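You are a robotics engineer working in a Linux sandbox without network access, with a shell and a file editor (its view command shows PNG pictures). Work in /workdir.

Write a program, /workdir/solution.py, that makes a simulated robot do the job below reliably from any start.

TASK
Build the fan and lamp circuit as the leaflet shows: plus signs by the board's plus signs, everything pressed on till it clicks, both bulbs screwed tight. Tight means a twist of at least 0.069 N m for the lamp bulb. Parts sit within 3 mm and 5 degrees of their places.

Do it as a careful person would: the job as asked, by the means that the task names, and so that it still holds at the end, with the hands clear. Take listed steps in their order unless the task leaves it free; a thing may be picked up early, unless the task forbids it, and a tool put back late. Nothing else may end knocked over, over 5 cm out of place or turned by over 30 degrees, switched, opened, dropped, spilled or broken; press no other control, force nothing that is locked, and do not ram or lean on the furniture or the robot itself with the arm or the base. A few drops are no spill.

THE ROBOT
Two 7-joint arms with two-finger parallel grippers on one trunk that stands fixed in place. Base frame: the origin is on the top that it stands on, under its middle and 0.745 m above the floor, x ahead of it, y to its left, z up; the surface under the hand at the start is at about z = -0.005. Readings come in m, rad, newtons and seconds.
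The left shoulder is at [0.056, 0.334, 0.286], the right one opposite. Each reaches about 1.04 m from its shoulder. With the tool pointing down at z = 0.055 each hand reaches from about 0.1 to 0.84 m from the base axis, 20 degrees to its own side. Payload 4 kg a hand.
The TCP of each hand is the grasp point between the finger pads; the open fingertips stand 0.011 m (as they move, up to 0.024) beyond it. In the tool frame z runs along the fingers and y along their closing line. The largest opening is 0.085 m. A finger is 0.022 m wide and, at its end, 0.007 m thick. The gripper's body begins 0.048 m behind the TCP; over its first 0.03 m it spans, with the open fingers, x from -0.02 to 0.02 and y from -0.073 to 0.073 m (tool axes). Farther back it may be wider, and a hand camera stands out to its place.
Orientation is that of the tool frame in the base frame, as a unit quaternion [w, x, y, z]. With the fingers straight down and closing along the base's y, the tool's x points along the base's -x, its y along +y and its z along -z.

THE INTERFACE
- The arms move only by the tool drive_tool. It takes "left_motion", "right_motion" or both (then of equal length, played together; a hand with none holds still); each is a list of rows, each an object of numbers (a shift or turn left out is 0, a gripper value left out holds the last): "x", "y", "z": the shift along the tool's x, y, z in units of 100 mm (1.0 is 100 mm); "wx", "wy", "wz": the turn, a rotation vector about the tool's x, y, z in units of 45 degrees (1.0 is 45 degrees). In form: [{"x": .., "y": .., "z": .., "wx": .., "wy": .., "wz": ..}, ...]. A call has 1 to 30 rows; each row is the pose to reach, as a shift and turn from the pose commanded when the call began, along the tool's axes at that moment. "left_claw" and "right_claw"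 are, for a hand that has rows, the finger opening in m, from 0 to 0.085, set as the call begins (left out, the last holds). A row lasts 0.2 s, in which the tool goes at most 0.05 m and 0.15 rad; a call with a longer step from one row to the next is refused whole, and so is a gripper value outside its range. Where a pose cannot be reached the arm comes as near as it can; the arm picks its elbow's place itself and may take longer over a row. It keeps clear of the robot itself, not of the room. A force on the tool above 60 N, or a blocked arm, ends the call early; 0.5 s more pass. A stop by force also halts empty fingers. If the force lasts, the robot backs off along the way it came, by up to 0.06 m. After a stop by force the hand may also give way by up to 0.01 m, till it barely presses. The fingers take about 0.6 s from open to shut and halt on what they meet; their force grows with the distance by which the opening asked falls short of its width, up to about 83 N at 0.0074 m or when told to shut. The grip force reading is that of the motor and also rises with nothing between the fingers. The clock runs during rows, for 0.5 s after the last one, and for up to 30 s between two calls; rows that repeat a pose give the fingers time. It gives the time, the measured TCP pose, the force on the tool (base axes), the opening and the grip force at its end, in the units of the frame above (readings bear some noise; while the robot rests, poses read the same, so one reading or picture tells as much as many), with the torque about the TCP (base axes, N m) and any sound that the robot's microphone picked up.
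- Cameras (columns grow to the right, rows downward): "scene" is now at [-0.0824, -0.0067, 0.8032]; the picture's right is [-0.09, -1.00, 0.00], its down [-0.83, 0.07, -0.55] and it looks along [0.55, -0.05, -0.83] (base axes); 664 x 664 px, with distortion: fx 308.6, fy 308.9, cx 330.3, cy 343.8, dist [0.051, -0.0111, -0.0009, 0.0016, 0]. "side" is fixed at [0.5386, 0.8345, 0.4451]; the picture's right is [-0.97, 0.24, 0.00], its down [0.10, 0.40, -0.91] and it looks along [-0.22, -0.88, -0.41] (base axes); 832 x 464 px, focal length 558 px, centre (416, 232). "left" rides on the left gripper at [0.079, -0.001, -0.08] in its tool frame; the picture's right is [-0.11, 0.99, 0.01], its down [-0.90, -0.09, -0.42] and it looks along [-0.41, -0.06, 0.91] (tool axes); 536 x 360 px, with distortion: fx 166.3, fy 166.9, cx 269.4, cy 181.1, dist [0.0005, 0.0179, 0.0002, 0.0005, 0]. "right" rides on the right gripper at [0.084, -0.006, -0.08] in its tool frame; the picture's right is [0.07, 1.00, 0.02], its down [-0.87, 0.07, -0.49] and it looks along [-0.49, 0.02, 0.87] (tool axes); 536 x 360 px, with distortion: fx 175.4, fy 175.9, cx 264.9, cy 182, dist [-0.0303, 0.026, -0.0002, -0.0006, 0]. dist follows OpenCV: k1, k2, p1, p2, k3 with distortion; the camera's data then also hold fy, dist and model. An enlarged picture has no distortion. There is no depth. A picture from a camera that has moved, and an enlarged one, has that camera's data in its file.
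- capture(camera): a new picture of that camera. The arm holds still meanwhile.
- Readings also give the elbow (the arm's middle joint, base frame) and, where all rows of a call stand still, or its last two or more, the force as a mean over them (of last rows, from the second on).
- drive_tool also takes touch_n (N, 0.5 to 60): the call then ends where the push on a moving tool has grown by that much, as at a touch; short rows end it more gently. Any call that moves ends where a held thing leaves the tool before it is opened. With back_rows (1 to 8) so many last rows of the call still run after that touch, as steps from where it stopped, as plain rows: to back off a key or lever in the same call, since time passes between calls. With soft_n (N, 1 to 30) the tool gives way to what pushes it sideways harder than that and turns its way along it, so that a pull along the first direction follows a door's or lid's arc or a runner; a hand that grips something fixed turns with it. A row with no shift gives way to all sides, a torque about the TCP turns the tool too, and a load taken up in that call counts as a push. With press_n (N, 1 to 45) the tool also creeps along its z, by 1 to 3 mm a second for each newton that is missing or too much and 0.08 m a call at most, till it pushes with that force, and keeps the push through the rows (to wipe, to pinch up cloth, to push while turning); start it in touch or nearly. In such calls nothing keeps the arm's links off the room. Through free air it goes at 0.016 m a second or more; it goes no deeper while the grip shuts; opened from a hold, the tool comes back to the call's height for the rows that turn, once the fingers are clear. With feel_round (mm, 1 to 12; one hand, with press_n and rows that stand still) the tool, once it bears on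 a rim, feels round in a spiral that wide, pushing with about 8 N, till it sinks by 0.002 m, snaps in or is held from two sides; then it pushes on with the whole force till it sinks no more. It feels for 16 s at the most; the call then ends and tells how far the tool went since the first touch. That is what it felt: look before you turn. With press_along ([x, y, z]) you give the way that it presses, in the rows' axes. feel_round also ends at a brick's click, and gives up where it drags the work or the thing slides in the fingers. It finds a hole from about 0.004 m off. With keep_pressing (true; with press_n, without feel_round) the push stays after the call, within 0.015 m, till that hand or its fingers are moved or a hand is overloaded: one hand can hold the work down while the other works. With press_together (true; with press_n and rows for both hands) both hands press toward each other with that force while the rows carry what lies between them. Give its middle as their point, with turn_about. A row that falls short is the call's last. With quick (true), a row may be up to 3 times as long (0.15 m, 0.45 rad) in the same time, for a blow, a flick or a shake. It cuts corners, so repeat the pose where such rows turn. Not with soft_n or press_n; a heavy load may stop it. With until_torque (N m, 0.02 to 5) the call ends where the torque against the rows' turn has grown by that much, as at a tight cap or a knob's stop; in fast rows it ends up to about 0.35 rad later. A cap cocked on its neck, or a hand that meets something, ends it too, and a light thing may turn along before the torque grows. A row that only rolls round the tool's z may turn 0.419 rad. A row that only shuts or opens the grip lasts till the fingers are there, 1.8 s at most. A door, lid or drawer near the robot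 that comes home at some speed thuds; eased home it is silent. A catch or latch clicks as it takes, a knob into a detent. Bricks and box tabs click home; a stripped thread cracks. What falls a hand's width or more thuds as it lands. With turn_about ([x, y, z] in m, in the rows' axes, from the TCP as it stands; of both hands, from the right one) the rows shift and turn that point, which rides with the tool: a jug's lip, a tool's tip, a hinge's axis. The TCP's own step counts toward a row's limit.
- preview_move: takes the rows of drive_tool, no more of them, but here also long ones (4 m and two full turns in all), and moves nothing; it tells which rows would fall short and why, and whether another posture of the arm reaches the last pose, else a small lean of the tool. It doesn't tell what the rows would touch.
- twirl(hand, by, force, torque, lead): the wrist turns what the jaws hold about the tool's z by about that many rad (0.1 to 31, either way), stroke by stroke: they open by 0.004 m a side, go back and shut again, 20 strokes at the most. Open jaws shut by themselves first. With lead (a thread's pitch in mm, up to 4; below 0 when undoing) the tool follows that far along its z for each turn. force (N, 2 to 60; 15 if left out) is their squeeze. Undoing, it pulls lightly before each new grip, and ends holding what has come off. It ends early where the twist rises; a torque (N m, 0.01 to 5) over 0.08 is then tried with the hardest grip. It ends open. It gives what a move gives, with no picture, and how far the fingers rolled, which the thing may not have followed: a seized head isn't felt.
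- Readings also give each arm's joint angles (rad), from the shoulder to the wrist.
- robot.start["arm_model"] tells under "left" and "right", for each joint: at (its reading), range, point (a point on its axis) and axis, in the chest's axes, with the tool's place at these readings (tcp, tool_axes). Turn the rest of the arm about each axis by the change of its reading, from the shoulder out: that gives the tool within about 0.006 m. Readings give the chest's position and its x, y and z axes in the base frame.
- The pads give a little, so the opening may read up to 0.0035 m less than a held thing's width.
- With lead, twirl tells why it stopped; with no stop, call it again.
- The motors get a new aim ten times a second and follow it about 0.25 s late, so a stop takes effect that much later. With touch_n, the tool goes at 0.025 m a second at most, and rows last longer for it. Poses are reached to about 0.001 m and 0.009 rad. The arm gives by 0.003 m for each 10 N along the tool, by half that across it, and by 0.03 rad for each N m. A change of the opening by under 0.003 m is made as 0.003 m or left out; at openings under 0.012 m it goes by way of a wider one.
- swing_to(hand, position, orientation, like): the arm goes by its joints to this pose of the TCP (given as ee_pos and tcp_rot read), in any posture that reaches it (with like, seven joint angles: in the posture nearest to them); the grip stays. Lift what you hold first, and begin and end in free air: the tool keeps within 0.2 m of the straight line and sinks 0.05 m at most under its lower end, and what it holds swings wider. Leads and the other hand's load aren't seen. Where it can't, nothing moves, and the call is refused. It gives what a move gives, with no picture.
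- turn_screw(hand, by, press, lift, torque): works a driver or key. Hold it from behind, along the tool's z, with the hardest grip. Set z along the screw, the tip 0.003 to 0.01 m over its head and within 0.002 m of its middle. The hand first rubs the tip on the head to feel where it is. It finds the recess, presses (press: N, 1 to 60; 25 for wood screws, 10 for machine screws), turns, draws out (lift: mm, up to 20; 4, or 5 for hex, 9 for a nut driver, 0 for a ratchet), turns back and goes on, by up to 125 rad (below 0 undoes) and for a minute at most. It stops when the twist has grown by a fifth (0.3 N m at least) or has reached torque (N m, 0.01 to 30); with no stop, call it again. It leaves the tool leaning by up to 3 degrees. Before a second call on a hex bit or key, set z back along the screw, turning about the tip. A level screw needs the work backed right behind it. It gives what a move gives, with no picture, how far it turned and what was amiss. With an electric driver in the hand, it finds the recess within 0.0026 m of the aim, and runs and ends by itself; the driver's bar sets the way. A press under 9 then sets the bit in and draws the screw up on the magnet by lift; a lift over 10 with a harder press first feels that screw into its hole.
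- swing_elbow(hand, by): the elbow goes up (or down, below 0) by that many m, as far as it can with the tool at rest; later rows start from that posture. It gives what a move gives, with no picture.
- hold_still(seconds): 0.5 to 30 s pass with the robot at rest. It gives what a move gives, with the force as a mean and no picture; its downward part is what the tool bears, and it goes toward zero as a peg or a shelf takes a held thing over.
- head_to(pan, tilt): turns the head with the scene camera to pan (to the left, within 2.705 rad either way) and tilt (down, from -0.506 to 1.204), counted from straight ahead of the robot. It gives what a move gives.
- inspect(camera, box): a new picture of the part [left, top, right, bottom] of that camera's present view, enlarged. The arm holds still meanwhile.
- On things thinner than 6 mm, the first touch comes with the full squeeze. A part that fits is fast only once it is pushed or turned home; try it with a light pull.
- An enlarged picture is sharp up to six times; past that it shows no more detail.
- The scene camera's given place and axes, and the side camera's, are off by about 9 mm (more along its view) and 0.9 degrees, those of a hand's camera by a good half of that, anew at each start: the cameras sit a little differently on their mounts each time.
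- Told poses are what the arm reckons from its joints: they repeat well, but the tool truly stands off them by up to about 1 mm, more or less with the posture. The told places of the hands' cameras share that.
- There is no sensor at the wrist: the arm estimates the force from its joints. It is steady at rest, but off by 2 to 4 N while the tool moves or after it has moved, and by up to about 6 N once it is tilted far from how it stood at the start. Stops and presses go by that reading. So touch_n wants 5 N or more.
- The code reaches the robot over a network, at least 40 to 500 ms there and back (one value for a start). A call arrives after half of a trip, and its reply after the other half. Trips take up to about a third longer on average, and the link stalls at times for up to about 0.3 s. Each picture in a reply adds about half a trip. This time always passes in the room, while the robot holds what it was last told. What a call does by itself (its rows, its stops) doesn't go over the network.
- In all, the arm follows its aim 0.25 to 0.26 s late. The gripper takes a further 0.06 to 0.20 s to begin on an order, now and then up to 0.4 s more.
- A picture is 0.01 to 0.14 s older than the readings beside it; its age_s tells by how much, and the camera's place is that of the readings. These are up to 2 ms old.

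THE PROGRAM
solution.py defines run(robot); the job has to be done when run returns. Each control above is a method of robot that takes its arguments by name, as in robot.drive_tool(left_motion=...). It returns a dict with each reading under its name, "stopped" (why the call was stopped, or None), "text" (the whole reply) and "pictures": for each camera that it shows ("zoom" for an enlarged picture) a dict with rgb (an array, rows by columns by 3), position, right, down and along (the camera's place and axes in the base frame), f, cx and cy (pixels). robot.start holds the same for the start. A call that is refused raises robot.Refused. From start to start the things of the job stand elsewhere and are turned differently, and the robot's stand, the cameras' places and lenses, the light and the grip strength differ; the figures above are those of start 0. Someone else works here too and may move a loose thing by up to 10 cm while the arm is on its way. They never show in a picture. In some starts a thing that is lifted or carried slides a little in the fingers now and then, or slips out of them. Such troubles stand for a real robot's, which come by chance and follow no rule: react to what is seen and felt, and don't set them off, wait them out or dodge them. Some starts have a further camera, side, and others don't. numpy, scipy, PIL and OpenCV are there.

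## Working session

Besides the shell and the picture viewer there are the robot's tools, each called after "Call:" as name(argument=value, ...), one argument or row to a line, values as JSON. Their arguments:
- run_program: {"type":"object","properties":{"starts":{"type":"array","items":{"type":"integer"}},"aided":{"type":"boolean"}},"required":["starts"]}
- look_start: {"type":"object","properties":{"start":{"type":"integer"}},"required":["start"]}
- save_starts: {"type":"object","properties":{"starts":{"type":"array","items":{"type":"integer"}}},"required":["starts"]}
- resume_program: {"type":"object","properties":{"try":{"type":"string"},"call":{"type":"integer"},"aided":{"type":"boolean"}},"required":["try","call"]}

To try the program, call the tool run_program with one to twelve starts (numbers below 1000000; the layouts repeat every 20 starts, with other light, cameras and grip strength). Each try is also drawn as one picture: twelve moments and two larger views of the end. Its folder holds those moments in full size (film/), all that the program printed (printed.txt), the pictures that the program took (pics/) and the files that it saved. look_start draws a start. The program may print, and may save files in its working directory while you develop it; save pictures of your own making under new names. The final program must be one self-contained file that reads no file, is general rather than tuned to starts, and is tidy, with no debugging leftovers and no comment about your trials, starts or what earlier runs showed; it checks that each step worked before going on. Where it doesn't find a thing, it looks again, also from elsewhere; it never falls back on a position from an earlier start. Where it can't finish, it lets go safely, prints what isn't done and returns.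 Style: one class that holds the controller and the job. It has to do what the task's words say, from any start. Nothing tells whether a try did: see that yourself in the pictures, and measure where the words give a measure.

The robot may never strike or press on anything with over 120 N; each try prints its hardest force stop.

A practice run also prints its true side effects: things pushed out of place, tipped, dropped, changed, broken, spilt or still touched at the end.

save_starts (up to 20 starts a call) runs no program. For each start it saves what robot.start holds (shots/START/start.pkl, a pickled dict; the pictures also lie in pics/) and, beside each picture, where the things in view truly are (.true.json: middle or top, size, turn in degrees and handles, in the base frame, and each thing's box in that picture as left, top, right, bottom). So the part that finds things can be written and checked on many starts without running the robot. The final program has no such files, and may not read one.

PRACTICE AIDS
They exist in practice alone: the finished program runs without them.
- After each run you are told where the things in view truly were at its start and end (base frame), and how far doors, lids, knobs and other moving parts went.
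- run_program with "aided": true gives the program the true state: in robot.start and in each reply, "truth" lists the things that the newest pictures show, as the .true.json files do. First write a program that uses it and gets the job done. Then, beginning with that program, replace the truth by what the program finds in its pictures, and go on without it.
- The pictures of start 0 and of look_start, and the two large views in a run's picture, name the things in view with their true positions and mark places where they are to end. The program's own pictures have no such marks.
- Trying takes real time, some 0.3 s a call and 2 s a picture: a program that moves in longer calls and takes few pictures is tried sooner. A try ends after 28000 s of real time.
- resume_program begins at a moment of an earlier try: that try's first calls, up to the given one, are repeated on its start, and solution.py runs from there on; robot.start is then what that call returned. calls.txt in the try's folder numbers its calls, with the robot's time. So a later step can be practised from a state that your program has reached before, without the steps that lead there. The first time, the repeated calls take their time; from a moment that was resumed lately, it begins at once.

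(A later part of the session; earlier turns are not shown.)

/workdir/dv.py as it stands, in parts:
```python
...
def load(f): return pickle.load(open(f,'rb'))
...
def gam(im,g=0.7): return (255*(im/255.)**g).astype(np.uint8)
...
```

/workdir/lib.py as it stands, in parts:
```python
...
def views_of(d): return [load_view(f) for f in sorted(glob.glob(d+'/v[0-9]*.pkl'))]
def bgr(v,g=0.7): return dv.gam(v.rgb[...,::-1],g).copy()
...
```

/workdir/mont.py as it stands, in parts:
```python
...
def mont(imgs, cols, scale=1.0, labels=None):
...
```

```bash
cd /workdir && cat src/m_control.py src/z_dev.py x2.py lib.py dv.py mont.py
```

```text
# ---------------------------------------------------------------- the controller and the job


class CircuitBuilder:
    """Moves the arms, looks, and builds the circuit. A step that fails raises RuntimeError."""

    def __init__(self, robot):
        self.robot, self.state = robot, robot.start
        self.arms = {hand: make_arm(robot.start["arm_model"][hand], robot.start["chest position"])
                     for hand in HANDS}
        self.lenses = {hand: robot.capture(camera=hand)["pictures"][hand] for hand in HANDS}
        self.told_mounts = {hand: inv(self.tool(hand)) @ camera_pose(self.lenses[hand]) for hand in HANDS}
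        self.mounts = dict(self.told_mounts)
        self.room = Record(table=0.0, walls=[], leaflet=None, clutter=None)
        self.board = None
        self.parts = []
        self.held = {hand: None for hand in HANDS}
        self.random = np.random.default_rng(0)

    # ------------------------------------------------------------ readings

    def call(self, control, **arguments):
        """Runs a control that moves the robot, and keeps its readings."""
        try:
            self.state = getattr(self.robot, control)(**arguments)
        except self.robot.Refused as refusal:
            raise RuntimeError(f"{control} was refused: {refusal}") from None
        return self.state

    def tool(self, hand):
        rotation = Rotation.from_quat(np.roll(self.state[f"{hand}_tcp_rot"], -1))
        return pose_of(rotation.as_matrix(), self.state[f"{hand}_ee_pos"])

    def angles(self, hand):
        return np.array(self.state[f"{hand}_joint angles"])

    def opening(self, hand):
        return self.state[f"{hand}_grip_width"]

    def force(self, hand):
        return np.array(self.state[f"{hand}_wrist_force"])

    # ------------------------------------------------------------ clearances

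    def hand_balls(self, hand, opening=None):
        """The gripper in its tool frame; as it is now, with its load, unless an opening is given."""
        balls = gripper_balls(self.opening(hand) if opening is None else opening, self.mounts[hand][:3, 3])
        if opening is None and self.held[hand]:
            balls = np.vstack([balls, self.held[hand].balls])
        return balls

    def arm_balls(self, hand, angles):
        """Arm and gripper in the base frame, for one or several postures."""
        places, _, tools = forward(self.arms[hand], angles)
        balls = self.hand_balls(hand)
        points = np.concatenate([arm_points(places, tools), carried(tools, balls)], 1)
        return np.c_[points.reshape(-1, 3), np.tile(np.r_[ARM_RADII, balls[:, 3]], len(tools))]

    def trunk_balls(self):
        return np.vstack([MAST] + [arm.column for arm in self.arms.values()])

    def hand_gap(self, hand, tools, opening=None):
        """The gripper's clearance from the room and the trunk at tool poses."""
        balls = self.hand_balls(hand, opening)
        points = carried(tools, balls)
        return (np.minimum(room_gap(self.room, points), ball_gap(points, self.trunk_balls())) - balls[:, 3]).min(1)

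    def arm_gap(self, hand, angles):
        """The arm's clearance from the room, the trunk and its own hand in postures."""
        places, _, tools = forward(self.arms[hand], angles)
        points = arm_points(places, tools)
        gaps = np.minimum(room_gap(self.room, points), points[..., 2] - self.room.table - 0.03)
        gaps = np.minimum(gaps, ball_gap(points, np.vstack([MAST, self.arms[OTHER[hand]].column])))
        gaps[:, -4:] = np.minimum(gaps[:, -4:], ball_gap(points[:, -4:], self.arms[hand].column))
        return (gaps - ARM_RADII).min(1)

    def travel_gap(self, hand, angles, other=None):
        """Clearance of arm and hand from everything, the things on the table and other balls too."""
        balls = self.hand_balls(hand)
        tools = forward(self.arms[hand], angles)[2]
        height = (carried(tools, balls)[..., 2] - balls[:, 3]).min(1) - self.room.table - LOW_THINGS
        gaps = np.min([self.arm_gap(hand, angles), self.hand_gap(hand, tools), height], 0)
        if other is not None:
            own = self.arm_balls(hand, angles)
            gaps = np.minimum(gaps, (ball_gap(own[:, :3], other) - own[:, 3]).reshape(len(tools), -1).min(1) - 0.015)
        return gaps

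    def best_posture(self, hand, tools, near):
        """The cost and the joint angles of the best way to pass through tool poses; else None."""
        arm = self.arms[hand]
        chain = [postures(arm, tools[0])]
        if not len(chain[0]) or not in_reach(arm, np.array(tools)).all():
            return None
        cost = 0.25 * (np.abs(chain[0] - near) * JOINT_WEIGHTS).sum(1)
        for tool in tools[1:]:
            angles, missed = converge(arm, chain[-1], tool, 4)
            cost += np.where(missed < MM, np.abs(angles - chain[-1]).max(1) ** 2, np.inf)
            chain.append(angles)
        for angles in chain:
            gap, play = self.arm_gap(hand, angles), limit_room(arm, angles).min(1)
            cost += np.where((gap > 0.015) & (play > 0.03), 0, np.inf)
            cost += 4 * shortfall(gap, 0.08) + 2 * shortfall(play, 0.3) + shortfall(np.abs(angles[:, 5]), 0.25)
        best = cost.argmin()
        return (cost[best], [angles[best] for angles in chain]) if np.isfinite(cost[best]) else None

    # ------------------------------------------------------------ moving

    def find_path(self, hand, goal, other):
        """Postures that lead to a goal on clear, straight lines in joint space; else None."""
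        arm, start = self.arms[hand], self.angles(hand)
        end_gaps = self.travel_gap(hand, [start, goal], other)

        def clear(angles):
            margin = np.min([gap - 3 * MM + 0.03 * np.abs(angles - end).max(1)
                             for gap, end in zip(end_gaps, (start, goal))], 0)
            return self.travel_gap(hand, angles, other) >= np.minimum(margin, 0.025)

        if clear(joint_line(start, goal)).all():
            return [start, goal]
        raised = [converge(arm, end, shift(rise * Z) @ forward(arm, end)[2][0], 4)[0]
                  for end in (start, goal) for rise in (0.06, 0.15)]
        spread = np.linspace(0.15, 0.9, 150)[:, None] * self.random.normal(size=(150, 7))
        nodes = np.vstack([*raised, start + self.random.random((150, 1)) * (goal - start) + spread])
        nodes = np.clip(nodes, arm.limits[:, 0] + 0.1, arm.limits[:, 1] - 0.1)
        tools = forward(arm, nodes)[2]
        nodes = np.vstack([start, goal, nodes[clear(nodes) & in_reach(arm, tools) & (tools[:, 2, 2] < 0)][:45]])
        queue, parents = [(0.0, 0.0, 0, 0)], {}
        while queue and 1 not in parents:
            _, length, node, parent = heapq.heappop(queue)
            if node in parents or not clear(joint_line(nodes[parent], nodes[node])).all():
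                continue
            parents[node] = parent
            lengths = length + 0.3 + norm((nodes - nodes[node]) * JOINT_WEIGHTS, axis=1)
            for step, rest in enumerate(norm((nodes - goal) * JOINT_WEIGHTS, axis=1)):
                heapq.heappush(queue, (lengths[step] + 1.5 * rest, lengths[step], step, node))
        if 1 not in parents:
            return None
        path = [1]
        while path[0]:
            path.insert(0, parents[path[0]])
        return list(nodes[path])

    def swing(self, hand, goal):
        """Follows a straight line in joint space, in pieces that keep the tool near a straight line."""
        line = joint_line(self.angles(hand), goal)
        tools = forward(self.arms[hand], line)[2]
        done = 0
        while done < len(line) - 1:
            done = max(end for end in range(done + 1, len(line)) if nearly_straight(tools[done:end + 1, :3, 3]))
            quaternion = np.roll(Rotation.from_matrix(tools[done, :3, :3]).as_quat(), 1)
            reply = self.call("swing_to", hand=hand, position=tools[done, :3, 3].tolist(),
                              orientation=quaternion.tolist(), like=line[done].tolist())
            if reply["stopped"]:
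                raise RuntimeError(reply["stopped"])

    def travel(self, hand, goal, later=()):
        """Takes an arm to a posture; the other arm first makes way for this and for later postures."""
        idle = OTHER[hand]
        path = self.find_path(hand, goal, None)
        if path is None:
            raise RuntimeError("there is no clear path")
        swept = self.arm_balls(hand, np.vstack([joint_line(*ends, 0.25) for ends in zip(path, path[1:])] + [*later]))
        other = self.arm_balls(idle, self.angles(idle))
        if (ball_gap(other[:, :3], swept) - other[:, 3]).min() < 0.07:
            self.make_way(idle, swept)
            path = self.find_path(hand, goal, self.arm_balls(idle, self.angles(idle)))
            if path is None:
                raise RuntimeError("the other arm is in the way")
        for angles in path[1:]:
            self.swing(hand, angles)

    def make_way(self, hand, swept):
        """Parks an arm well away from some balls."""
        arm, options = self.arms[hand], []
        outward = np.sign(arm.shoulder[1])
        for bearing, (distance, height) in product(np.arange(-45, 91, 15) * DEG * outward, PARKING):
            tool = shift(arm.shoulder * [1, 1, 0]) @ turn(bearing * Z) @ shift([distance, 0, height]) @ DOWN
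            for roll in (0, -outward * np.pi / 2):
                rolled = turn_about(tool, roll * Z)
                found = self.best_posture(hand, [rolled], self.angles(hand))
                if found and self.hand_gap(hand, rolled[None])[0] > 0.03:
                    balls = self.arm_balls(hand, found[1][0])
                    apart = (ball_gap(balls[:, :3], swept) - balls[:, 3]).min()
                    options.append((found[0] + 20 * shortfall(apart, 0.2), found[1][0]))
        other = self.arm_balls(OTHER[hand], self.angles(OTHER[hand]))
        for _, goal in sorted(options, key=first)[:5]:
            path = self.find_path(hand, goal, other)
            if path:
                for angles in path[1:]:
                    self.swing(hand, angles)
                return

    def drive(self, hand, step, stride=0.03, rest=0, opening=None, **options):
        """Moves the tool straight by a pose given in its own frame, then rests for some rows."""
        way, twist = step[:3, 3], rotation_vector(step)
        count = int(np.clip(np.ceil(max(norm(way) / stride, norm(twist) / 0.12)), 1, 30 - rest))
        shares = np.minimum(np.arange(1, count + rest + 1) / count, 1)
        rows = shares[:, None] * np.r_[way / 0.1, twist / (45 * DEG)]
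        options[f"{hand}_motion"] = [dict(zip(("x", "y", "z", "wx", "wy", "wz"), row)) for row in rows.tolist()]
        if opening is not None:
            options[f"{hand}_claw"] = float(np.clip(opening, 0, WIDEST))
        return self.call("drive_tool", **options)

    def reach(self, hand, target, **options):
        """Moves the tool straight to a pose through free air."""
        reply = self.drive(hand, inv(self.tool(hand)) @ target, **options)
        if reply["stopped"]:
            raise RuntimeError(reply["stopped"])

    def slide(self, hand, way, **options):
        """Shifts the tool along base axes."""
        return self.drive(hand, shift(way @ self.tool(hand)[:3, :3]), **options)

    def set_fingers(self, hand, opening):
        return self.drive(hand, np.eye(4), opening=opening)

    # ------------------------------------------------------------ looking

    def picture(self, hand, box):
        """An undistorted picture of part of a hand camera's view, with the robot masked out."""
        shot = self.robot.inspect(camera=hand, box=[int(round(edge)) for edge in box])["pictures"]["zoom"]
        tool = camera_pose(shot) @ inv(self.told_mounts[hand])
        view = Record(hand=hand, tool=tool, pose=tool @ self.mounts[hand], rgb=np.asarray(shot["rgb"]), f=shot["f"],
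                      centre=np.array([shot["cx"], shot["cy"]]), hidden=np.zeros(shot["rgb"].shape[:2], np.uint8))
        arms = [self.arm_balls(side, self.angles(side)) for side in HANDS]
        balls = np.vstack([self.trunk_balls(), *arms])
        paint_balls(view.hidden, view, balls[norm(balls[:, :3] - view.pose[:3, 3], axis=1) > 1.3 * balls[:, 3]])
        return view

    def look(self, hand, points):
        """The closest picture that shows some base-frame points."""
        lens = self.lenses[hand]
        size = np.array(lens["rgb"].shape[1::-1])
        local = apply(inv(self.tool(hand) @ self.mounts[hand]), points)
        flat = np.clip(local[:, :2] / np.maximum(local[:, 2:], MM), -2, 2)
        square = (flat**2).sum(1, keepdims=True)
        near, far = lens.get("dist", (0, 0))[:2]
        pixels = flat * (1 + near * square + far * square**2) * lens["f"] + [lens["cx"], lens["cy"]]
        pixels = np.clip(pixels, 0, size)
        half = size / 2 * np.clip((np.ptp(pixels, axis=0) / size).max(), 1 / 6, 1)
        middle = np.clip((pixels.min(0) + pixels.max(0)) / 2, half, size - half)
        return self.picture(hand, [*(middle - half), *(middle + half)])

    def look_wide(self, hand):
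        return self.picture(hand, [0, 0, *self.lenses[hand]["rgb"].shape[1::-1]])

    def aim(self, hands, eyes, target):
        """Points a camera at a target from one of some places, earlier ones first; gives its hand."""
        options = []
        for hand, (rank, eye) in product(hands, enumerate(eyes)):
            way = unit(target - eye)
            facing = shift(eye) @ turn(unit(np.cross(way, Z)) * np.arccos(-way[2])) @ DOWN
            tools = np.array([facing @ turn(roll * Z) @ turn(-ABOVE_FINGERS * X) @ inv(self.mounts[hand])
                              for roll in np.arange(0, 360, 30) * DEG])
            for tool in tools[self.hand_gap(hand, tools) > 0.03]:
                found = self.best_posture(hand, [tool], self.angles(hand))
                if found and self.travel_gap(hand, found[1])[0] > 0.015:
                    options.append((found[0] + 0.3 * rank + 2 * tool[2, 2], hand, found[1][0]))
        for _, hand, angles in sorted(options, key=first)[:3]:
            if self.find_path(hand, angles, None):
                self.travel(hand, angles)
                return hand
        return None

    def go_home(self, hand, roll=0.0):
        """Raises a hand over its side of the table, with the elbow above the shoulder."""
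        arm = self.arms[hand]
        tool = shift([0.31, 0.6 * arm.shoulder[1], 0.37]) @ turn(-np.sign(arm.shoulder[1]) * roll * Z) @ DOWN
        angles = postures(arm, tool)
        off = norm((forward(arm, angles)[0][:, 3] - arm.shoulder)[:, :2], axis=1)
        self.travel(hand, angles[(30 * off + (np.abs(angles - self.angles(hand)) * JOINT_WEIGHTS).sum(1)).argmin()])


# ==== development hooks
import pickle as _pickle, time as _time, traceback as _tb
_T0 = _time.time()
def log(*a):
    with open('log.txt', 'a') as f:
        with np.printoptions(precision=4, suppress=True, linewidth=250):
            print(*a, file=f)
class _Spy:
    def __init__(s, robot):
        s._r = robot; s.start = robot.start; s.Refused = robot.Refused; s.n = 0; s.real = 0
    def __getattr__(s, name):
        def f(**k):
            s.n += 1
            h = k.get('hand') or ('left' if 'left_motion' in k else 'right')
            t = _time.time()
            try:
                r = getattr(s._r, name)(**k)
            except s.Refused as e:
                log(f'#{s.n} {name} {h} REFUSED {e}'); raise
            s.real += _time.time() - t
            if 'truth' in r: s.truth = r['truth']
            if 'clock' in r:
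                skip = ('left_', 'right_', 'chest', 'head', 'clock', 'left joints', 'right joints', 'stops so', 'stopped')
                extra = ' / '.join(l for l in r['text'].split('\n') if not l.startswith(skip))
                arg = {a.replace(h + '_', ''): (round(v, 4) if isinstance(v, float) else v) for a, v in k.items() if a not in ('hand', 'like', 'position', 'orientation', 'press_along') and 'motion' not in a}
                if name == 'drive_tool':
                    m = k[h + '_motion']; arg['d'] = [round(m[-1].get(c, 0) * 100, 1) for c in 'xyz']; arg['n'] = len(m)
                if 'like' in k:
                    arg['dq'] = round(float(np.abs(np.array(k['like']) - r[h + '_joint angles']).max()), 3)
                a = ' '.join(f'{x}={y}' for x, y in arg.items())
                log(f"  #{s.n} t={r['clock']} {name[:5]} {h[0].upper()} {a} p={r[h+'_ee_pos']} F={r[h+'_wrist_force']} w={r[h+'_grip_width']} g={r[h+'_gripper_force']} e={np.round(r[h+'_elbow'],2).tolist()}".replace(', ', ',') + (f" STOP {r['stopped']}" if r['stopped'] else '') + (' | ' + extra if extra else ''))
            return r
        return f
_picture = CircuitBuilder.picture
def _saving_picture(self, hand, box):
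    v = _picture(self, hand, box)
    v.n = self.robot.n
    d = dict(vars(v), rgb=cv2.imencode('.png', v.rgb, [cv2.IMWRITE_PNG_COMPRESSION, 1])[1], hidden=cv2.imencode('.png', v.hidden)[1], truth=self.robot.__dict__.get('truth'), opening=self.opening(hand))
    _pickle.dump(d, open(f'v{v.n:04d}.pkl', 'wb'))
    log(f'  #{v.n} picture {hand} f={v.f}')
    return v
CircuitBuilder.picture = _saving_picture
def run(robot):
    c=CircuitBuilder(_Spy(robot))
    views=[c.look_wide(h) for h in HANDS]
    for roll in (0,90*DEG,180*DEG):
        for h in HANDS: c.go_home(h,roll)
        views+=[c.look_wide(h) for h in HANDS]
    q,b=max([spot_board(v) for v in views[2:6]],key=first)
    log('board',q,b.pose[:3,3],b.scale)
    # exploration only: rough room from the board
    right=b.pose[:3,0];c.room.walls=[(right,right@b.pose[:3,3]+0.52)];c.room.unknown_below=0.25
    L=apply(b.pose,[0,0.23,0.12])
    h=c.aim(HANDS,[apply(b.pose,[x,y,0.36]) for y in(0,0.08) for x in (0,-0.1,0.1,-0.2)],L)
    if h:
        c.look(h,apply(b.pose,[[x,y,z] for x in(-.25,.25) for y,z in((.12,0),(.3,.28))]))
        for a,e in((-.25,.02),(-.02,.25)): c.look(h,apply(b.pose,[[x,y,z] for x in(a,e) for y,z in((.13,0),(.3,.25))]))
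    log('real',_time.time()-_T0,c.robot.real)
import glob as _g
for _f in sorted(_g.glob('/workdir/src/[a-y]_*.py')): exec(compile(open(_f).read(),_f,'exec'))
import dv, pickle, json, glob, time
from mont import mont
def as_view(p,**k):
    rgb=p['rgb']
    if 'dist' in p:
        K=np.array([[p['f'],0,p['cx']],[0,p['fy'],p['cy']],[0,0,1]]);K2=K.copy();K2[1,1]=p['f']
        rgb=cv2.undistort(rgb,K,np.array(p['dist'],float),None,K2)
    return Record(rgb=rgb,pose=dv.campose(p),f=p['f'],centre=np.array([p['cx'],p['cy']]),hidden=np.zeros(rgb.shape[:2],np.uint8),**k)
def truth(s):
    T={}
    for ss in (s%20,s%20+20):
        for f in glob.glob(f'/workdir/shots/{ss}/pics/*.true.json'):
            for t in json.load(open(f))['things']:
                if not any(u['name']==t['name'] and norm(np.subtract(u['centre'],t['centre']))<0.015 for u in T.values()): T[len(T)]=t
    return list(T.values())
def load_view(f):
    d=pickle.load(open(f,'rb'));d['rgb']=cv2.imdecode(d['rgb'],-1);d['hidden']=cv2.imdecode(d['hidden'],-1);return Record(**d)
def views_of(d): return [load_view(f) for f in sorted(glob.glob(d+'/v[0-9]*.pkl'))]
def bgr(v,g=0.7): return dv.gam(v.rgb[...,::-1],g).copy()
def last_run(s): return sorted(glob.glob(f'/workdir/runs/*_start{s}'))[-1]
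import pickle,cv2,glob,numpy as np
from mont import mont
from xlib import rv,rz,pose,inv,DOWN
np.set_printoptions(precision=4,suppress=True,linewidth=200)
def load(f): return pickle.load(open(f,'rb'))
def campose(p): return pose(np.c_[p['right'],p['down'],p['along']],p['position'])
def proj(p,P,C=None):
    C=campose(p) if C is None else C
    v=(P-C[:3,3])@C[:3,:3]
    x=v[...,0]/v[...,2];y=v[...,1]/v[...,2]
    if 'dist' in p:
        k1,k2,p1,p2,_=p['dist'];r=x*x+y*y;g=1+k1*r+k2*r*r
        x,y=x*g+2*p1*x*y+p2*(r+2*x*x),y*g+p1*(r+2*y*y)+2*p2*x*y
    return np.where(v[...,2:]>0,np.stack([x*p['f']+p['cx'],y*p.get('fy',p['f'])+p['cy']],-1),-1e4)
def gam(im,g=0.7): return (255*(im/255.)**g).astype(np.uint8)
def rect(p,O,U,V,ur,vr,res,C=None,grid=None,g=0.7):
    u=np.arange(ur[0],ur[1],res);v=np.arange(vr[0],vr[1],res)
    P=np.asarray(O)+u[None,:,None]*np.asarray(U)+v[:,None,None]*np.asarray(V)
    m=proj(p,P,C).astype(np.float32)
    im=gam(cv2.remap(p['rgb'][...,::-1].copy(),m[...,0],m[...,1],cv2.INTER_CUBIC),g)
    if grid:
        o=im.copy()
        for k in range(int(np.ceil(ur[0]/grid)),int(ur[1]/grid)+1):
            x=int(round((k*grid-ur[0])/res));cv2.line(o,(x,0),(x,im.shape[0]),(0,255,255),1)
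            if k%2==0:cv2.putText(im,f'{k*grid*1000:.0f}',(x+1,im.shape[0]-4),0,0.35,(0,255,255))
        for k in range(int(np.ceil(vr[0]/grid)),int(vr[1]/grid)+1):
            x=int(round((k*grid-vr[0])/res));cv2.line(o,(0,x),(im.shape[1],x),(0,255,255),1)
            if k%2==0:cv2.putText(im,f'{k*grid*1000:.0f}',(1,x-2),0,0.35,(0,255,255))
        im=cv2.addWeighted(im,.8,o,.2,0)
    return im
#!/usr/bin/env python3
import sys, cv2, numpy as np
def mont(imgs, cols, scale=1.0, labels=None):
    ims=[cv2.resize(i,None,fx=scale,fy=scale,interpolation=cv2.INTER_AREA if scale<1 else cv2.INTER_CUBIC) if scale!=1 else i.copy() for i in imgs]
    h=max(i.shape[0] for i in ims); w=max(i.shape[1] for i in ims)
    rows=(len(ims)+cols-1)//cols
    out=np.zeros((rows*h,cols*w,3),np.uint8)
    for k,i in enumerate(ims):
        if i.ndim==2: i=cv2.cvtColor(i,cv2.COLOR_GRAY2BGR)
        i=np.ascontiguousarray(i)
        if labels: cv2.putText(i,str(labels[k]),(3,13),0,0.45,(0,255,255),1)
        out[k//cols*h:k//cols*h+i.shape[0],k%cols*w:k%cols*w+i.shape[1]]=i
    return out
if __name__=='__main__':
    out,cols,scale=sys.argv[1],int(sys.argv[2]),float(sys.argv[3])
    fs=sys.argv[4:]
    cv2.imwrite(out,mont([cv2.imread(f) for f in fs],cols,scale,['/'.join(f.split('/')[-3::2])[-28:-4] for f in fs]))
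```

```bash
cd /workdir && ls runs runs/005_start0 runs/006_start41 start0/pics shots/0/pics && python3 -c "
import json
d=json.load(open('shots/0/pics/000_scene.true.json'))
print(d.keys())
for t in d['things']: print(t)
"
```

```text
runs:
002_start0
004_start0
005_start0
006_start15
006_start17
006_start41
006_start43

runs/005_start0:
board0.pkl
board1.pkl
board2.pkl
board3.pkl
board4.pkl
boardz0.pkl
boardz1.pkl
boardz2.pkl
boardz3.pkl
boardz4.pkl
boardz5.pkl
calls.txt
film
film.png
grip0.pkl
grip1.pkl
grip2.pkl
grip3.pkl
gripb0.pkl
gripb1.pkl
gripb2.pkl
gripb3.pkl
log.txt
obl00.pkl
obl03.pkl
obl04.pkl
obl06.pkl
obl07.pkl
obl08.pkl
obl09.pkl
obl11.pkl
obl12.pkl
obl13.pkl
obl14.pkl
obl15.pkl
pics
printed.txt
solution.py
top00.pkl
top03.pkl
top04.pkl
top06.pkl
top07.pkl
top08.pkl
top09.pkl
top11.pkl
top12.pkl
top13.pkl
top14.pkl
top15.pkl

runs/006_start41:
calls.txt
film
film.png
log.txt
pics
printed.txt
solution.py
v0003.pkl
v0004.pkl
v0007.pkl
v0008.pkl
v0011.pkl
v0012.pkl
v0015.pkl
v0016.pkl
v0018.pkl
v0019.pkl
v0020.pkl

shots/0/pics:
000_left.json
000_left.png
000_left.true.json
000_right.json
000_right.png
000_right.true.json
000_scene.json
000_scene.png
000_scene.true.json
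000_side.json
000_side.png
000_side.true.json

start0/pics:
000_left.json
000_left.png
000_right.json
000_right.png
000_scene.json
000_scene.png
000_side.json
000_side.png
dict_keys(['time_s', 'things'])
{'name': 'bridge block', 'centre': [0.368, 0.147, 0.003], 'size': [0.045, 0.021, 0.015], 'yaw': 83.0, 'tilt': 0, 'foot_top_z': [-0.005, 0.01], 'box': [255, 372, 272, 381]}
{'name': 'bridge block', 'centre': [0.254, -0.3, 0.003], 'size': [0.045, 0.021, 0.015], 'yaw': -177.0, 'tilt': 0, 'foot_top_z': [-0.005, 0.01], 'box': [420, 392, 433, 409]}
{'name': 'bridge block', 'centre': [0.325, 0.389, 0.003], 'size': [0.045, 0.021, 0.015], 'yaw': 108.0, 'tilt': 0, 'foot_top_z': [-0.005, 0.01], 'box': [164, 391, 185, 406]}
{'name': 'fuse block', 'centre': [0.465, 0.152, 0.005], 'size': [0.045, 0.021, 0.02], 'yaw': 81.0, 'tilt': 0, 'foot_top_z': [-0.005, 0.015], 'box': [255, 345, 272, 353]}
{'name': 'diode block', 'centre': [0.268, -0.368, 0.005], 'size': [0.045, 0.021, 0.021], 'yaw': -16.0, 'tilt': 0, 'foot_top_z': [-0.005, 0.016], 'box': [445, 385, 454, 402]}
{'name': 'resistor block', 'centre': [0.107, 0.06, 0.005], 'size': [0.021, 0.045, 0.021], 'yaw': 176.0, 'tilt': 0, 'foot_top_z': [-0.005, 0.016], 'box': [287, 463, 306, 474]}
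{'name': 'resistor block', 'centre': [0.388, -0.279, 0.005], 'size': [0.021, 0.045, 0.021], 'yaw': 159.0, 'tilt': 0, 'foot_top_z': [-0.005, 0.016], 'box': [399, 353, 415, 364]}
{'name': 'capacitor block', 'centre': [0.252, 0.312, 0.005], 'size': [0.021, 0.045, 0.03], 'yaw': -75.0, 'tilt': 90, 'foot_top_z': [-0.005, 0.016], 'box': [191, 412, 206, 432]}
{'name': 'buzzer block', 'centre': [0.46, -0.482, 0.007], 'size': [0.021, 0.045, 0.024], 'yaw': 164.0, 'tilt': 0, 'foot_top_z': [-0.005, 0.02], 'box': [458, 329, 475, 340]}
{'name': 'lamp block', 'centre': [0.534, 0.287, 0.007], 'size': [0.021, 0.045, 0.024], 'yaw': 124.0, 'tilt': 0, 'foot_top_z': [-0.005, 0.019], 'box': [214, 327, 228, 341]}
{'name': 'lamp block', 'centre': [0.114, -0.219, 0.007], 'size': [0.021, 0.045, 0.024], 'yaw': 63.0, 'tilt': 0, 'foot_top_z': [-0.005, 0.019], 'box': [402, 444, 416, 466]}
{'name': 'motor block', 'centre': [0.22, 0.151, 0.005], 'size': [0.021, 0.045, 0.049], 'yaw': 46.0, 'tilt': 90, 'foot_top_z': [-0.005, 0.016], 'box': [254, 420, 274, 440]}
{'name': 'lamp bulb', 'centre': [0.589, -0.29, 0.005], 'size': [0.021, 0.021, 0.028], 'yaw': -57.0, 'tilt': 99, 'foot_top_z': [-0.011, 0.02], 'box': [392, 302, 401, 310]}
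{'name': 'lamp bulb', 'centre': [0.267, 0.267, 0.005], 'size': [0.021, 0.021, 0.028], 'yaw': 99.0, 'tilt': 97, 'foot_top_z': [-0.01, 0.019], 'box': [213, 408, 224, 420]}
{'name': 'fan', 'centre': [0.236, -0.236, 0.007], 'size': [0.045, 0.05, 0.024], 'yaw': -131.0, 'tilt': 0, 'foot_top_z': [-0.005, 0.019], 'box': [394, 398, 412, 415]}
{'name': 'power pack', 'centre': [0.201, 0.199, 0.009], 'size': [0.032, 0.056, 0.028], 'yaw': -83.0, 'tilt': 0, 'foot_top_z': [-0.005, 0.023], 'box': [233, 421, 249, 448]}
```

View /workdir/start0/pics/000_scene.png

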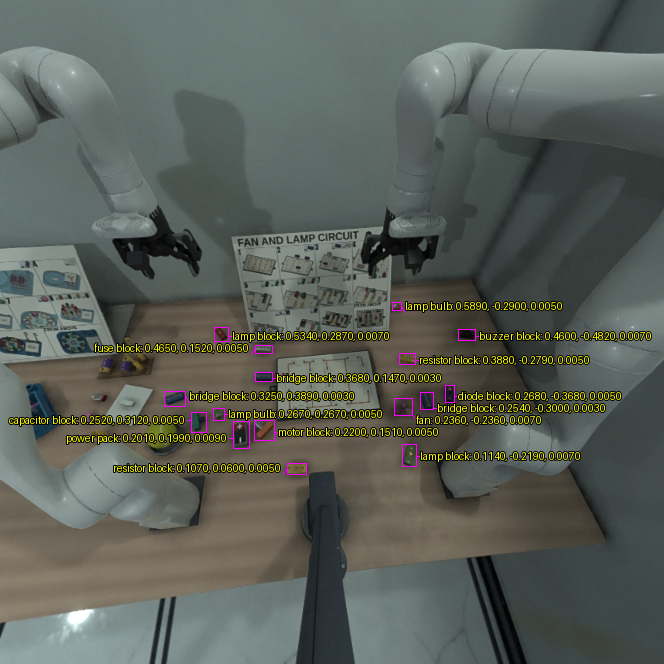

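```bash
cd /workdir && python3 -c "
import dv,cv2,glob
from mont import mont
fs=sorted(glob.glob('runs/005_start0/obl*.pkl'))
ims=[]
for f in fs:
    p=dv.load(f); ims.append(dv.gam(p['rgb'][...,::-1].copy()))
print(p.keys())
cv2.imwrite('tmp/a.png',mont(ims,4,0.7))
fs=sorted(glob.glob('runs/005_start0/top*.pkl'))
ims=[]
for f in fs:
    p=dv.load(f); ims.append(dv.gam(p['rgb'][...,::-1].copy()))
cv2.imwrite('tmp/b.png',mont(ims,4,0.7))
"
```

```text
dict_keys(['position', 'right', 'down', 'along', 'f', 'cx', 'cy', 'age_s', 'rgb', 'tcp', 'tcps', 'hand', 'truth', 'state'])
```

View /workdir/tmp/a.png

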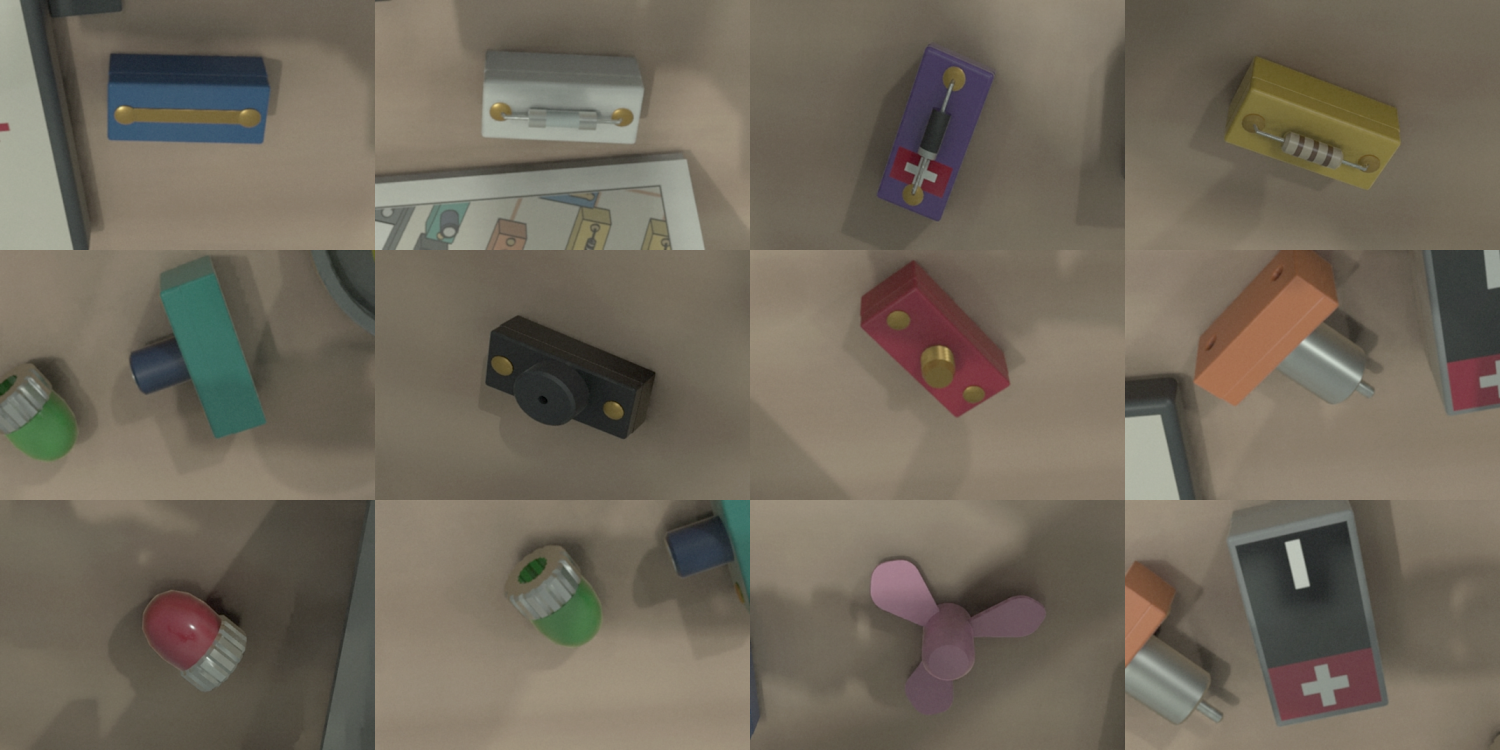

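View /workdir/tmp/b.png

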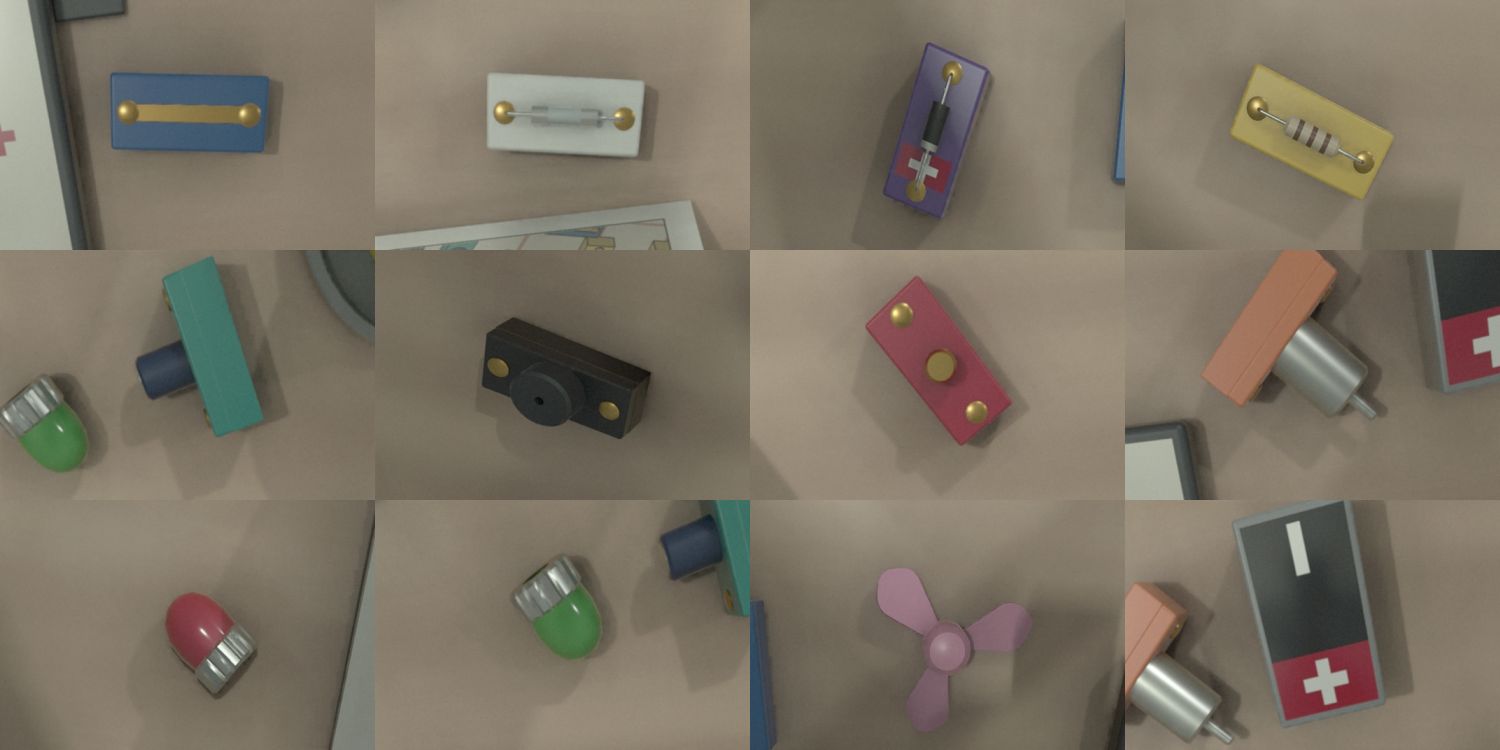

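```bash
cd /workdir && python3 -c "
from lib import *
vs=views_of('runs/006_start41')
ims=[bgr(v) for v in vs[-2:]]
p=dv.load('runs/005_start0/board0.pkl');ims.append(dv.gam(p['rgb'][...,::-1].copy()))
p=dv.load('runs/005_start0/boardz1.pkl');ims.append(dv.gam(p['rgb'][...,::-1].copy()))
cv2.imwrite('tmp/a.png',mont(ims,2,1.4))
print([ (t['name'],t['centre']) for t in p['truth']] if isinstance(p['truth'],list) else p['truth'])
p=dv.load('runs/005_start0/top00.pkl');print(p['truth'])
"; cat t1.py; cat runs/006_start41/log.txt | cut -c1-200
```

```text
[('bridge block', [0.368, 0.147, 0.003]), ('bridge block', [0.254, -0.3, 0.003]), ('bridge block', [0.325, 0.389, 0.003]), ('fuse block', [0.465, 0.152, 0.005]), ('diode block', [0.268, -0.368, 0.005]), ('resistor block', [0.107, 0.06, 0.005]), ('resistor block', [0.388, -0.279, 0.005]), ('capacitor block', [0.252, 0.312, 0.005]), ('buzzer block', [0.46, -0.482, 0.007]), ('lamp block', [0.534, 0.287, 0.007]), ('lamp block', [0.114, -0.219, 0.007]), ('motor block', [0.22, 0.151, 0.005]), ('lamp bulb', [0.589, -0.29, 0.005]), ('lamp bulb', [0.267, 0.267, 0.005]), ('fan', [0.236, -0.236, 0.007]), ('power pack', [0.201, 0.199, 0.009])]
[{'name': 'bridge block', 'centre': [0.368, 0.147, 0.003], 'size': [0.045, 0.021, 0.015], 'yaw': 83.0, 'tilt': 0, 'foot_top_z': [-0.005, 0.01]}, {'name': 'bridge block', 'centre': [0.254, -0.3, 0.003], 'size': [0.045, 0.021, 0.015], 'yaw': -177.0, 'tilt': 0, 'foot_top_z': [-0.005, 0.01]}, {'name': 'bridge block', 'centre': [0.325, 0.389, 0.003], 'size': [0.045, 0.021, 0.015], 'yaw': 108.0, 'tilt': 0, 'foot_top_z': [-0.005, 0.01]}, {'name': 'fuse block', 'centre': [0.465, 0.152, 0.005], 'size': [0.045, 0.021, 0.02], 'yaw': 81.0, 'tilt': 0, 'foot_top_z': [-0.005, 0.015]}, {'name': 'diode block', 'centre':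 [0.268, -0.368, 0.005], 'size': [0.045, 0.021, 0.021], 'yaw': -16.0, 'tilt': 0, 'foot_top_z': [-0.005, 0.016]}, {'name': 'resistor block', 'centre': [0.107, 0.06, 0.005], 'size': [0.021, 0.045, 0.021], 'yaw': 176.0, 'tilt': 0, 'foot_top_z': [-0.005, 0.016]}, {'name': 'resistor block', 'centre': [0.388, -0.279, 0.005], 'size': [0.021, 0.045, 0.021], 'yaw': 159.0, 'tilt': 0, 'foot_top_z': [-0.005, 0.016]}, {'name': 'capacitor block', 'centre': [0.252, 0.312, 0.005], 'size': [0.021, 0.045, 0.03], 'yaw': -75.0, 'tilt': 90, 'foot_top_z': [-0.005, 0.016]}, {'name': 'buzzer block', 'centre': [0.46, -0.482, 0.007], 'size': [0.021, 0.045, 0.024], 'yaw': 164.0, 'tilt': 0, 'foot_top_z': [-0.005, 0.02]}, {'name': 'lamp block', 'centre': [0.534, 0.287, 0.007], 'size': [0.021, 0.045, 0.024], 'yaw': 124.0, 'tilt': 0, 'foot_top_z': [-0.005, 0.019]}, {'name': 'lamp block', 'centre': [0.114, -0.219, 0.007], 'size': [0.021, 0.045, 0.024], 'yaw': 63.0, 'tilt': 0, 'foot_top_z': [-0.005, 0.019]}, {'name': 'motor block', 'centre': [0.22, 0.151, 0.005], 'size': [0.021, 0.045, 0.049], 'yaw': 46.0, 'tilt': 90, 'foot_top_z': [-0.005, 0.016]}, {'name': 'lamp bulb', 'centre': [0.589, -0.29, 0.005], 'size': [0.021, 0.021, 0.028], 'yaw': -57.0, 'tilt': 99, 'foot_top_z': [-0.011, 0.02]}, {'name': 'lamp bulb', 'centre': [0.267, 0.267, 0.005], 'size': [0.021, 0.021, 0.028], 'yaw': 99.0, 'tilt': 97, 'foot_top_z': [-0.01, 0.019]}, {'name': 'fan', 'centre': [0.236, -0.236, 0.007], 'size': [0.045, 0.05, 0.024], 'yaw': -131.0, 'tilt': 0, 'foot_top_z': [-0.005, 0.019]}, {'name': 'power pack', 'centre': [0.201, 0.199, 0.009], 'size': [0.032, 0.056, 0.028], 'yaw': -83.0, 'tilt': 0, 'foot_top_z': [-0.005, 0.023]}]
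from lib import *
d='runs/005_start0/'
P=[dv.load(d+n+'.pkl') for n in [f'board{i}' for i in range(5)]+[f'boardz{i}' for i in range(6)]]
V=[as_view(p,tool=p['tcp']) for p in P]
t=time.time();q,board=spot_board(V[0]);print(q,board.pose[:3,3],board.scale,time.time()-t,len(board_marks()[0]))
S=[]
pts,nrm,wid=board_marks()
res=[]
for v in V:
    t=time.time();f=fit_board(v,board,[12*MM,6*MM,2.5*MM,1.2*MM]);print(f.pose[:3,3],rotation_vector(inv(board.pose)@f.pose)/DEG,len(f.points),round(time.time()-t,2))
    S.append(Record(hand='left',tool=v.tool,points=f.points[::5],rays=unit(apply(inv(v.pose)@f.pose,f.points[::5]*board.scale))))
    b=Record(pose=f.pose,scale=board.scale);fo,px=find_marks(v,b,1.5*MM,True)
    back=inv(f.pose);eye=apply(back,v.pose[:3,3]);l=rays(v,px)@back[:3,:3].T;hit=(eye-l*eye[2]/l[:,2:])/board.scale
    res+=[(wid[i],int(abs(nrm[i][1])>.5),round(pts[i][int(abs(nrm[i][1])>.5)],1),h[int(abs(nrm[i][1])>.5)]) for i,h in zip(fo,hit)]
m={h:inv(V[0].tool)@V[0].pose for h in HANDS}
b,m2=calibrate(S,board,m);print(b.pose[:3,3],b.scale,(m2['left'][:3,3]-m['left'][:3,3])/MM,rotation_vector(inv(m['left'])@m2['left'])/DEG)
pickle.dump((b,m2['left']),open('tmp/cal5.pkl','wb'))
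import collections
D=collections.defaultdict(list)
for r in res:D[r[:3]].append(r[3])
print('; '.join(f"{'T' if k[0]>1 else 'o'}{'xy'[k[1]]} {k[2]}: {np.median(v):.2f}" for k,v in sorted(D.items())))
  #3 picture left f=178.4
  #4 picture right f=169.5
  #5 t=4.0 swing L dq=0.059 p=[0.3097,0.1978,0.3702] F=[2.1,-0.3,-1.0] w=0.0853 g=0.0 e=[0.03,0.35,0.71]
  #6 t=19.7 swing R dq=0.057 p=[0.3103,-0.1983,0.3701] F=[-2.0,-1.2,-0.3] w=0.0853 g=0.1 e=[0.04,-0.35,0.71]
  #7 picture left f=178.4
  #8 picture right f=169.5
  #9 t=34.8 swing L dq=0.081 p=[0.3099,0.1975,0.3699] F=[0.8,-0.6,-1.1] w=0.0853 g=0.1 e=[0.03,0.35,0.7]
  #10 t=49.2 swing R dq=0.084 p=[0.31,-0.1981,0.3697] F=[-0.5,-2.0,0.6] w=0.0853 g=0.1 e=[0.03,-0.35,0.7]
  #11 picture left f=178.4
  #12 picture right f=169.5
  #13 t=55.3 swing L dq=0.018 p=[0.3099,0.1979,0.3699] F=[1.7,0.2,-0.7] w=0.0853 g=0.0 e=[0.03,0.35,0.7]
  #14 t=60.7 swing R dq=0.024 p=[0.3097,-0.1977,0.37] F=[-0.2,-1.7,2.2] w=0.0853 g=0.0 e=[0.04,-0.35,0.71]
  #15 picture left f=178.4
  #16 picture right f=169.5
board 0.5098263621330261 [ 0.334 -0.138  0.005] 0.0010750000000000002
  #17 t=76.6 swing R dq=0.014 p=[0.4384,-0.1683,0.3363] F=[-1.1,-0.2,-0.3] w=0.0853 g=0.0 e=[0.04,-0.35,0.71]
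  #18 picture right f=214.7
  #19 picture right f=281.0
  #20 picture right f=289.1
real 57.147846698760986 48.15069818496704
```

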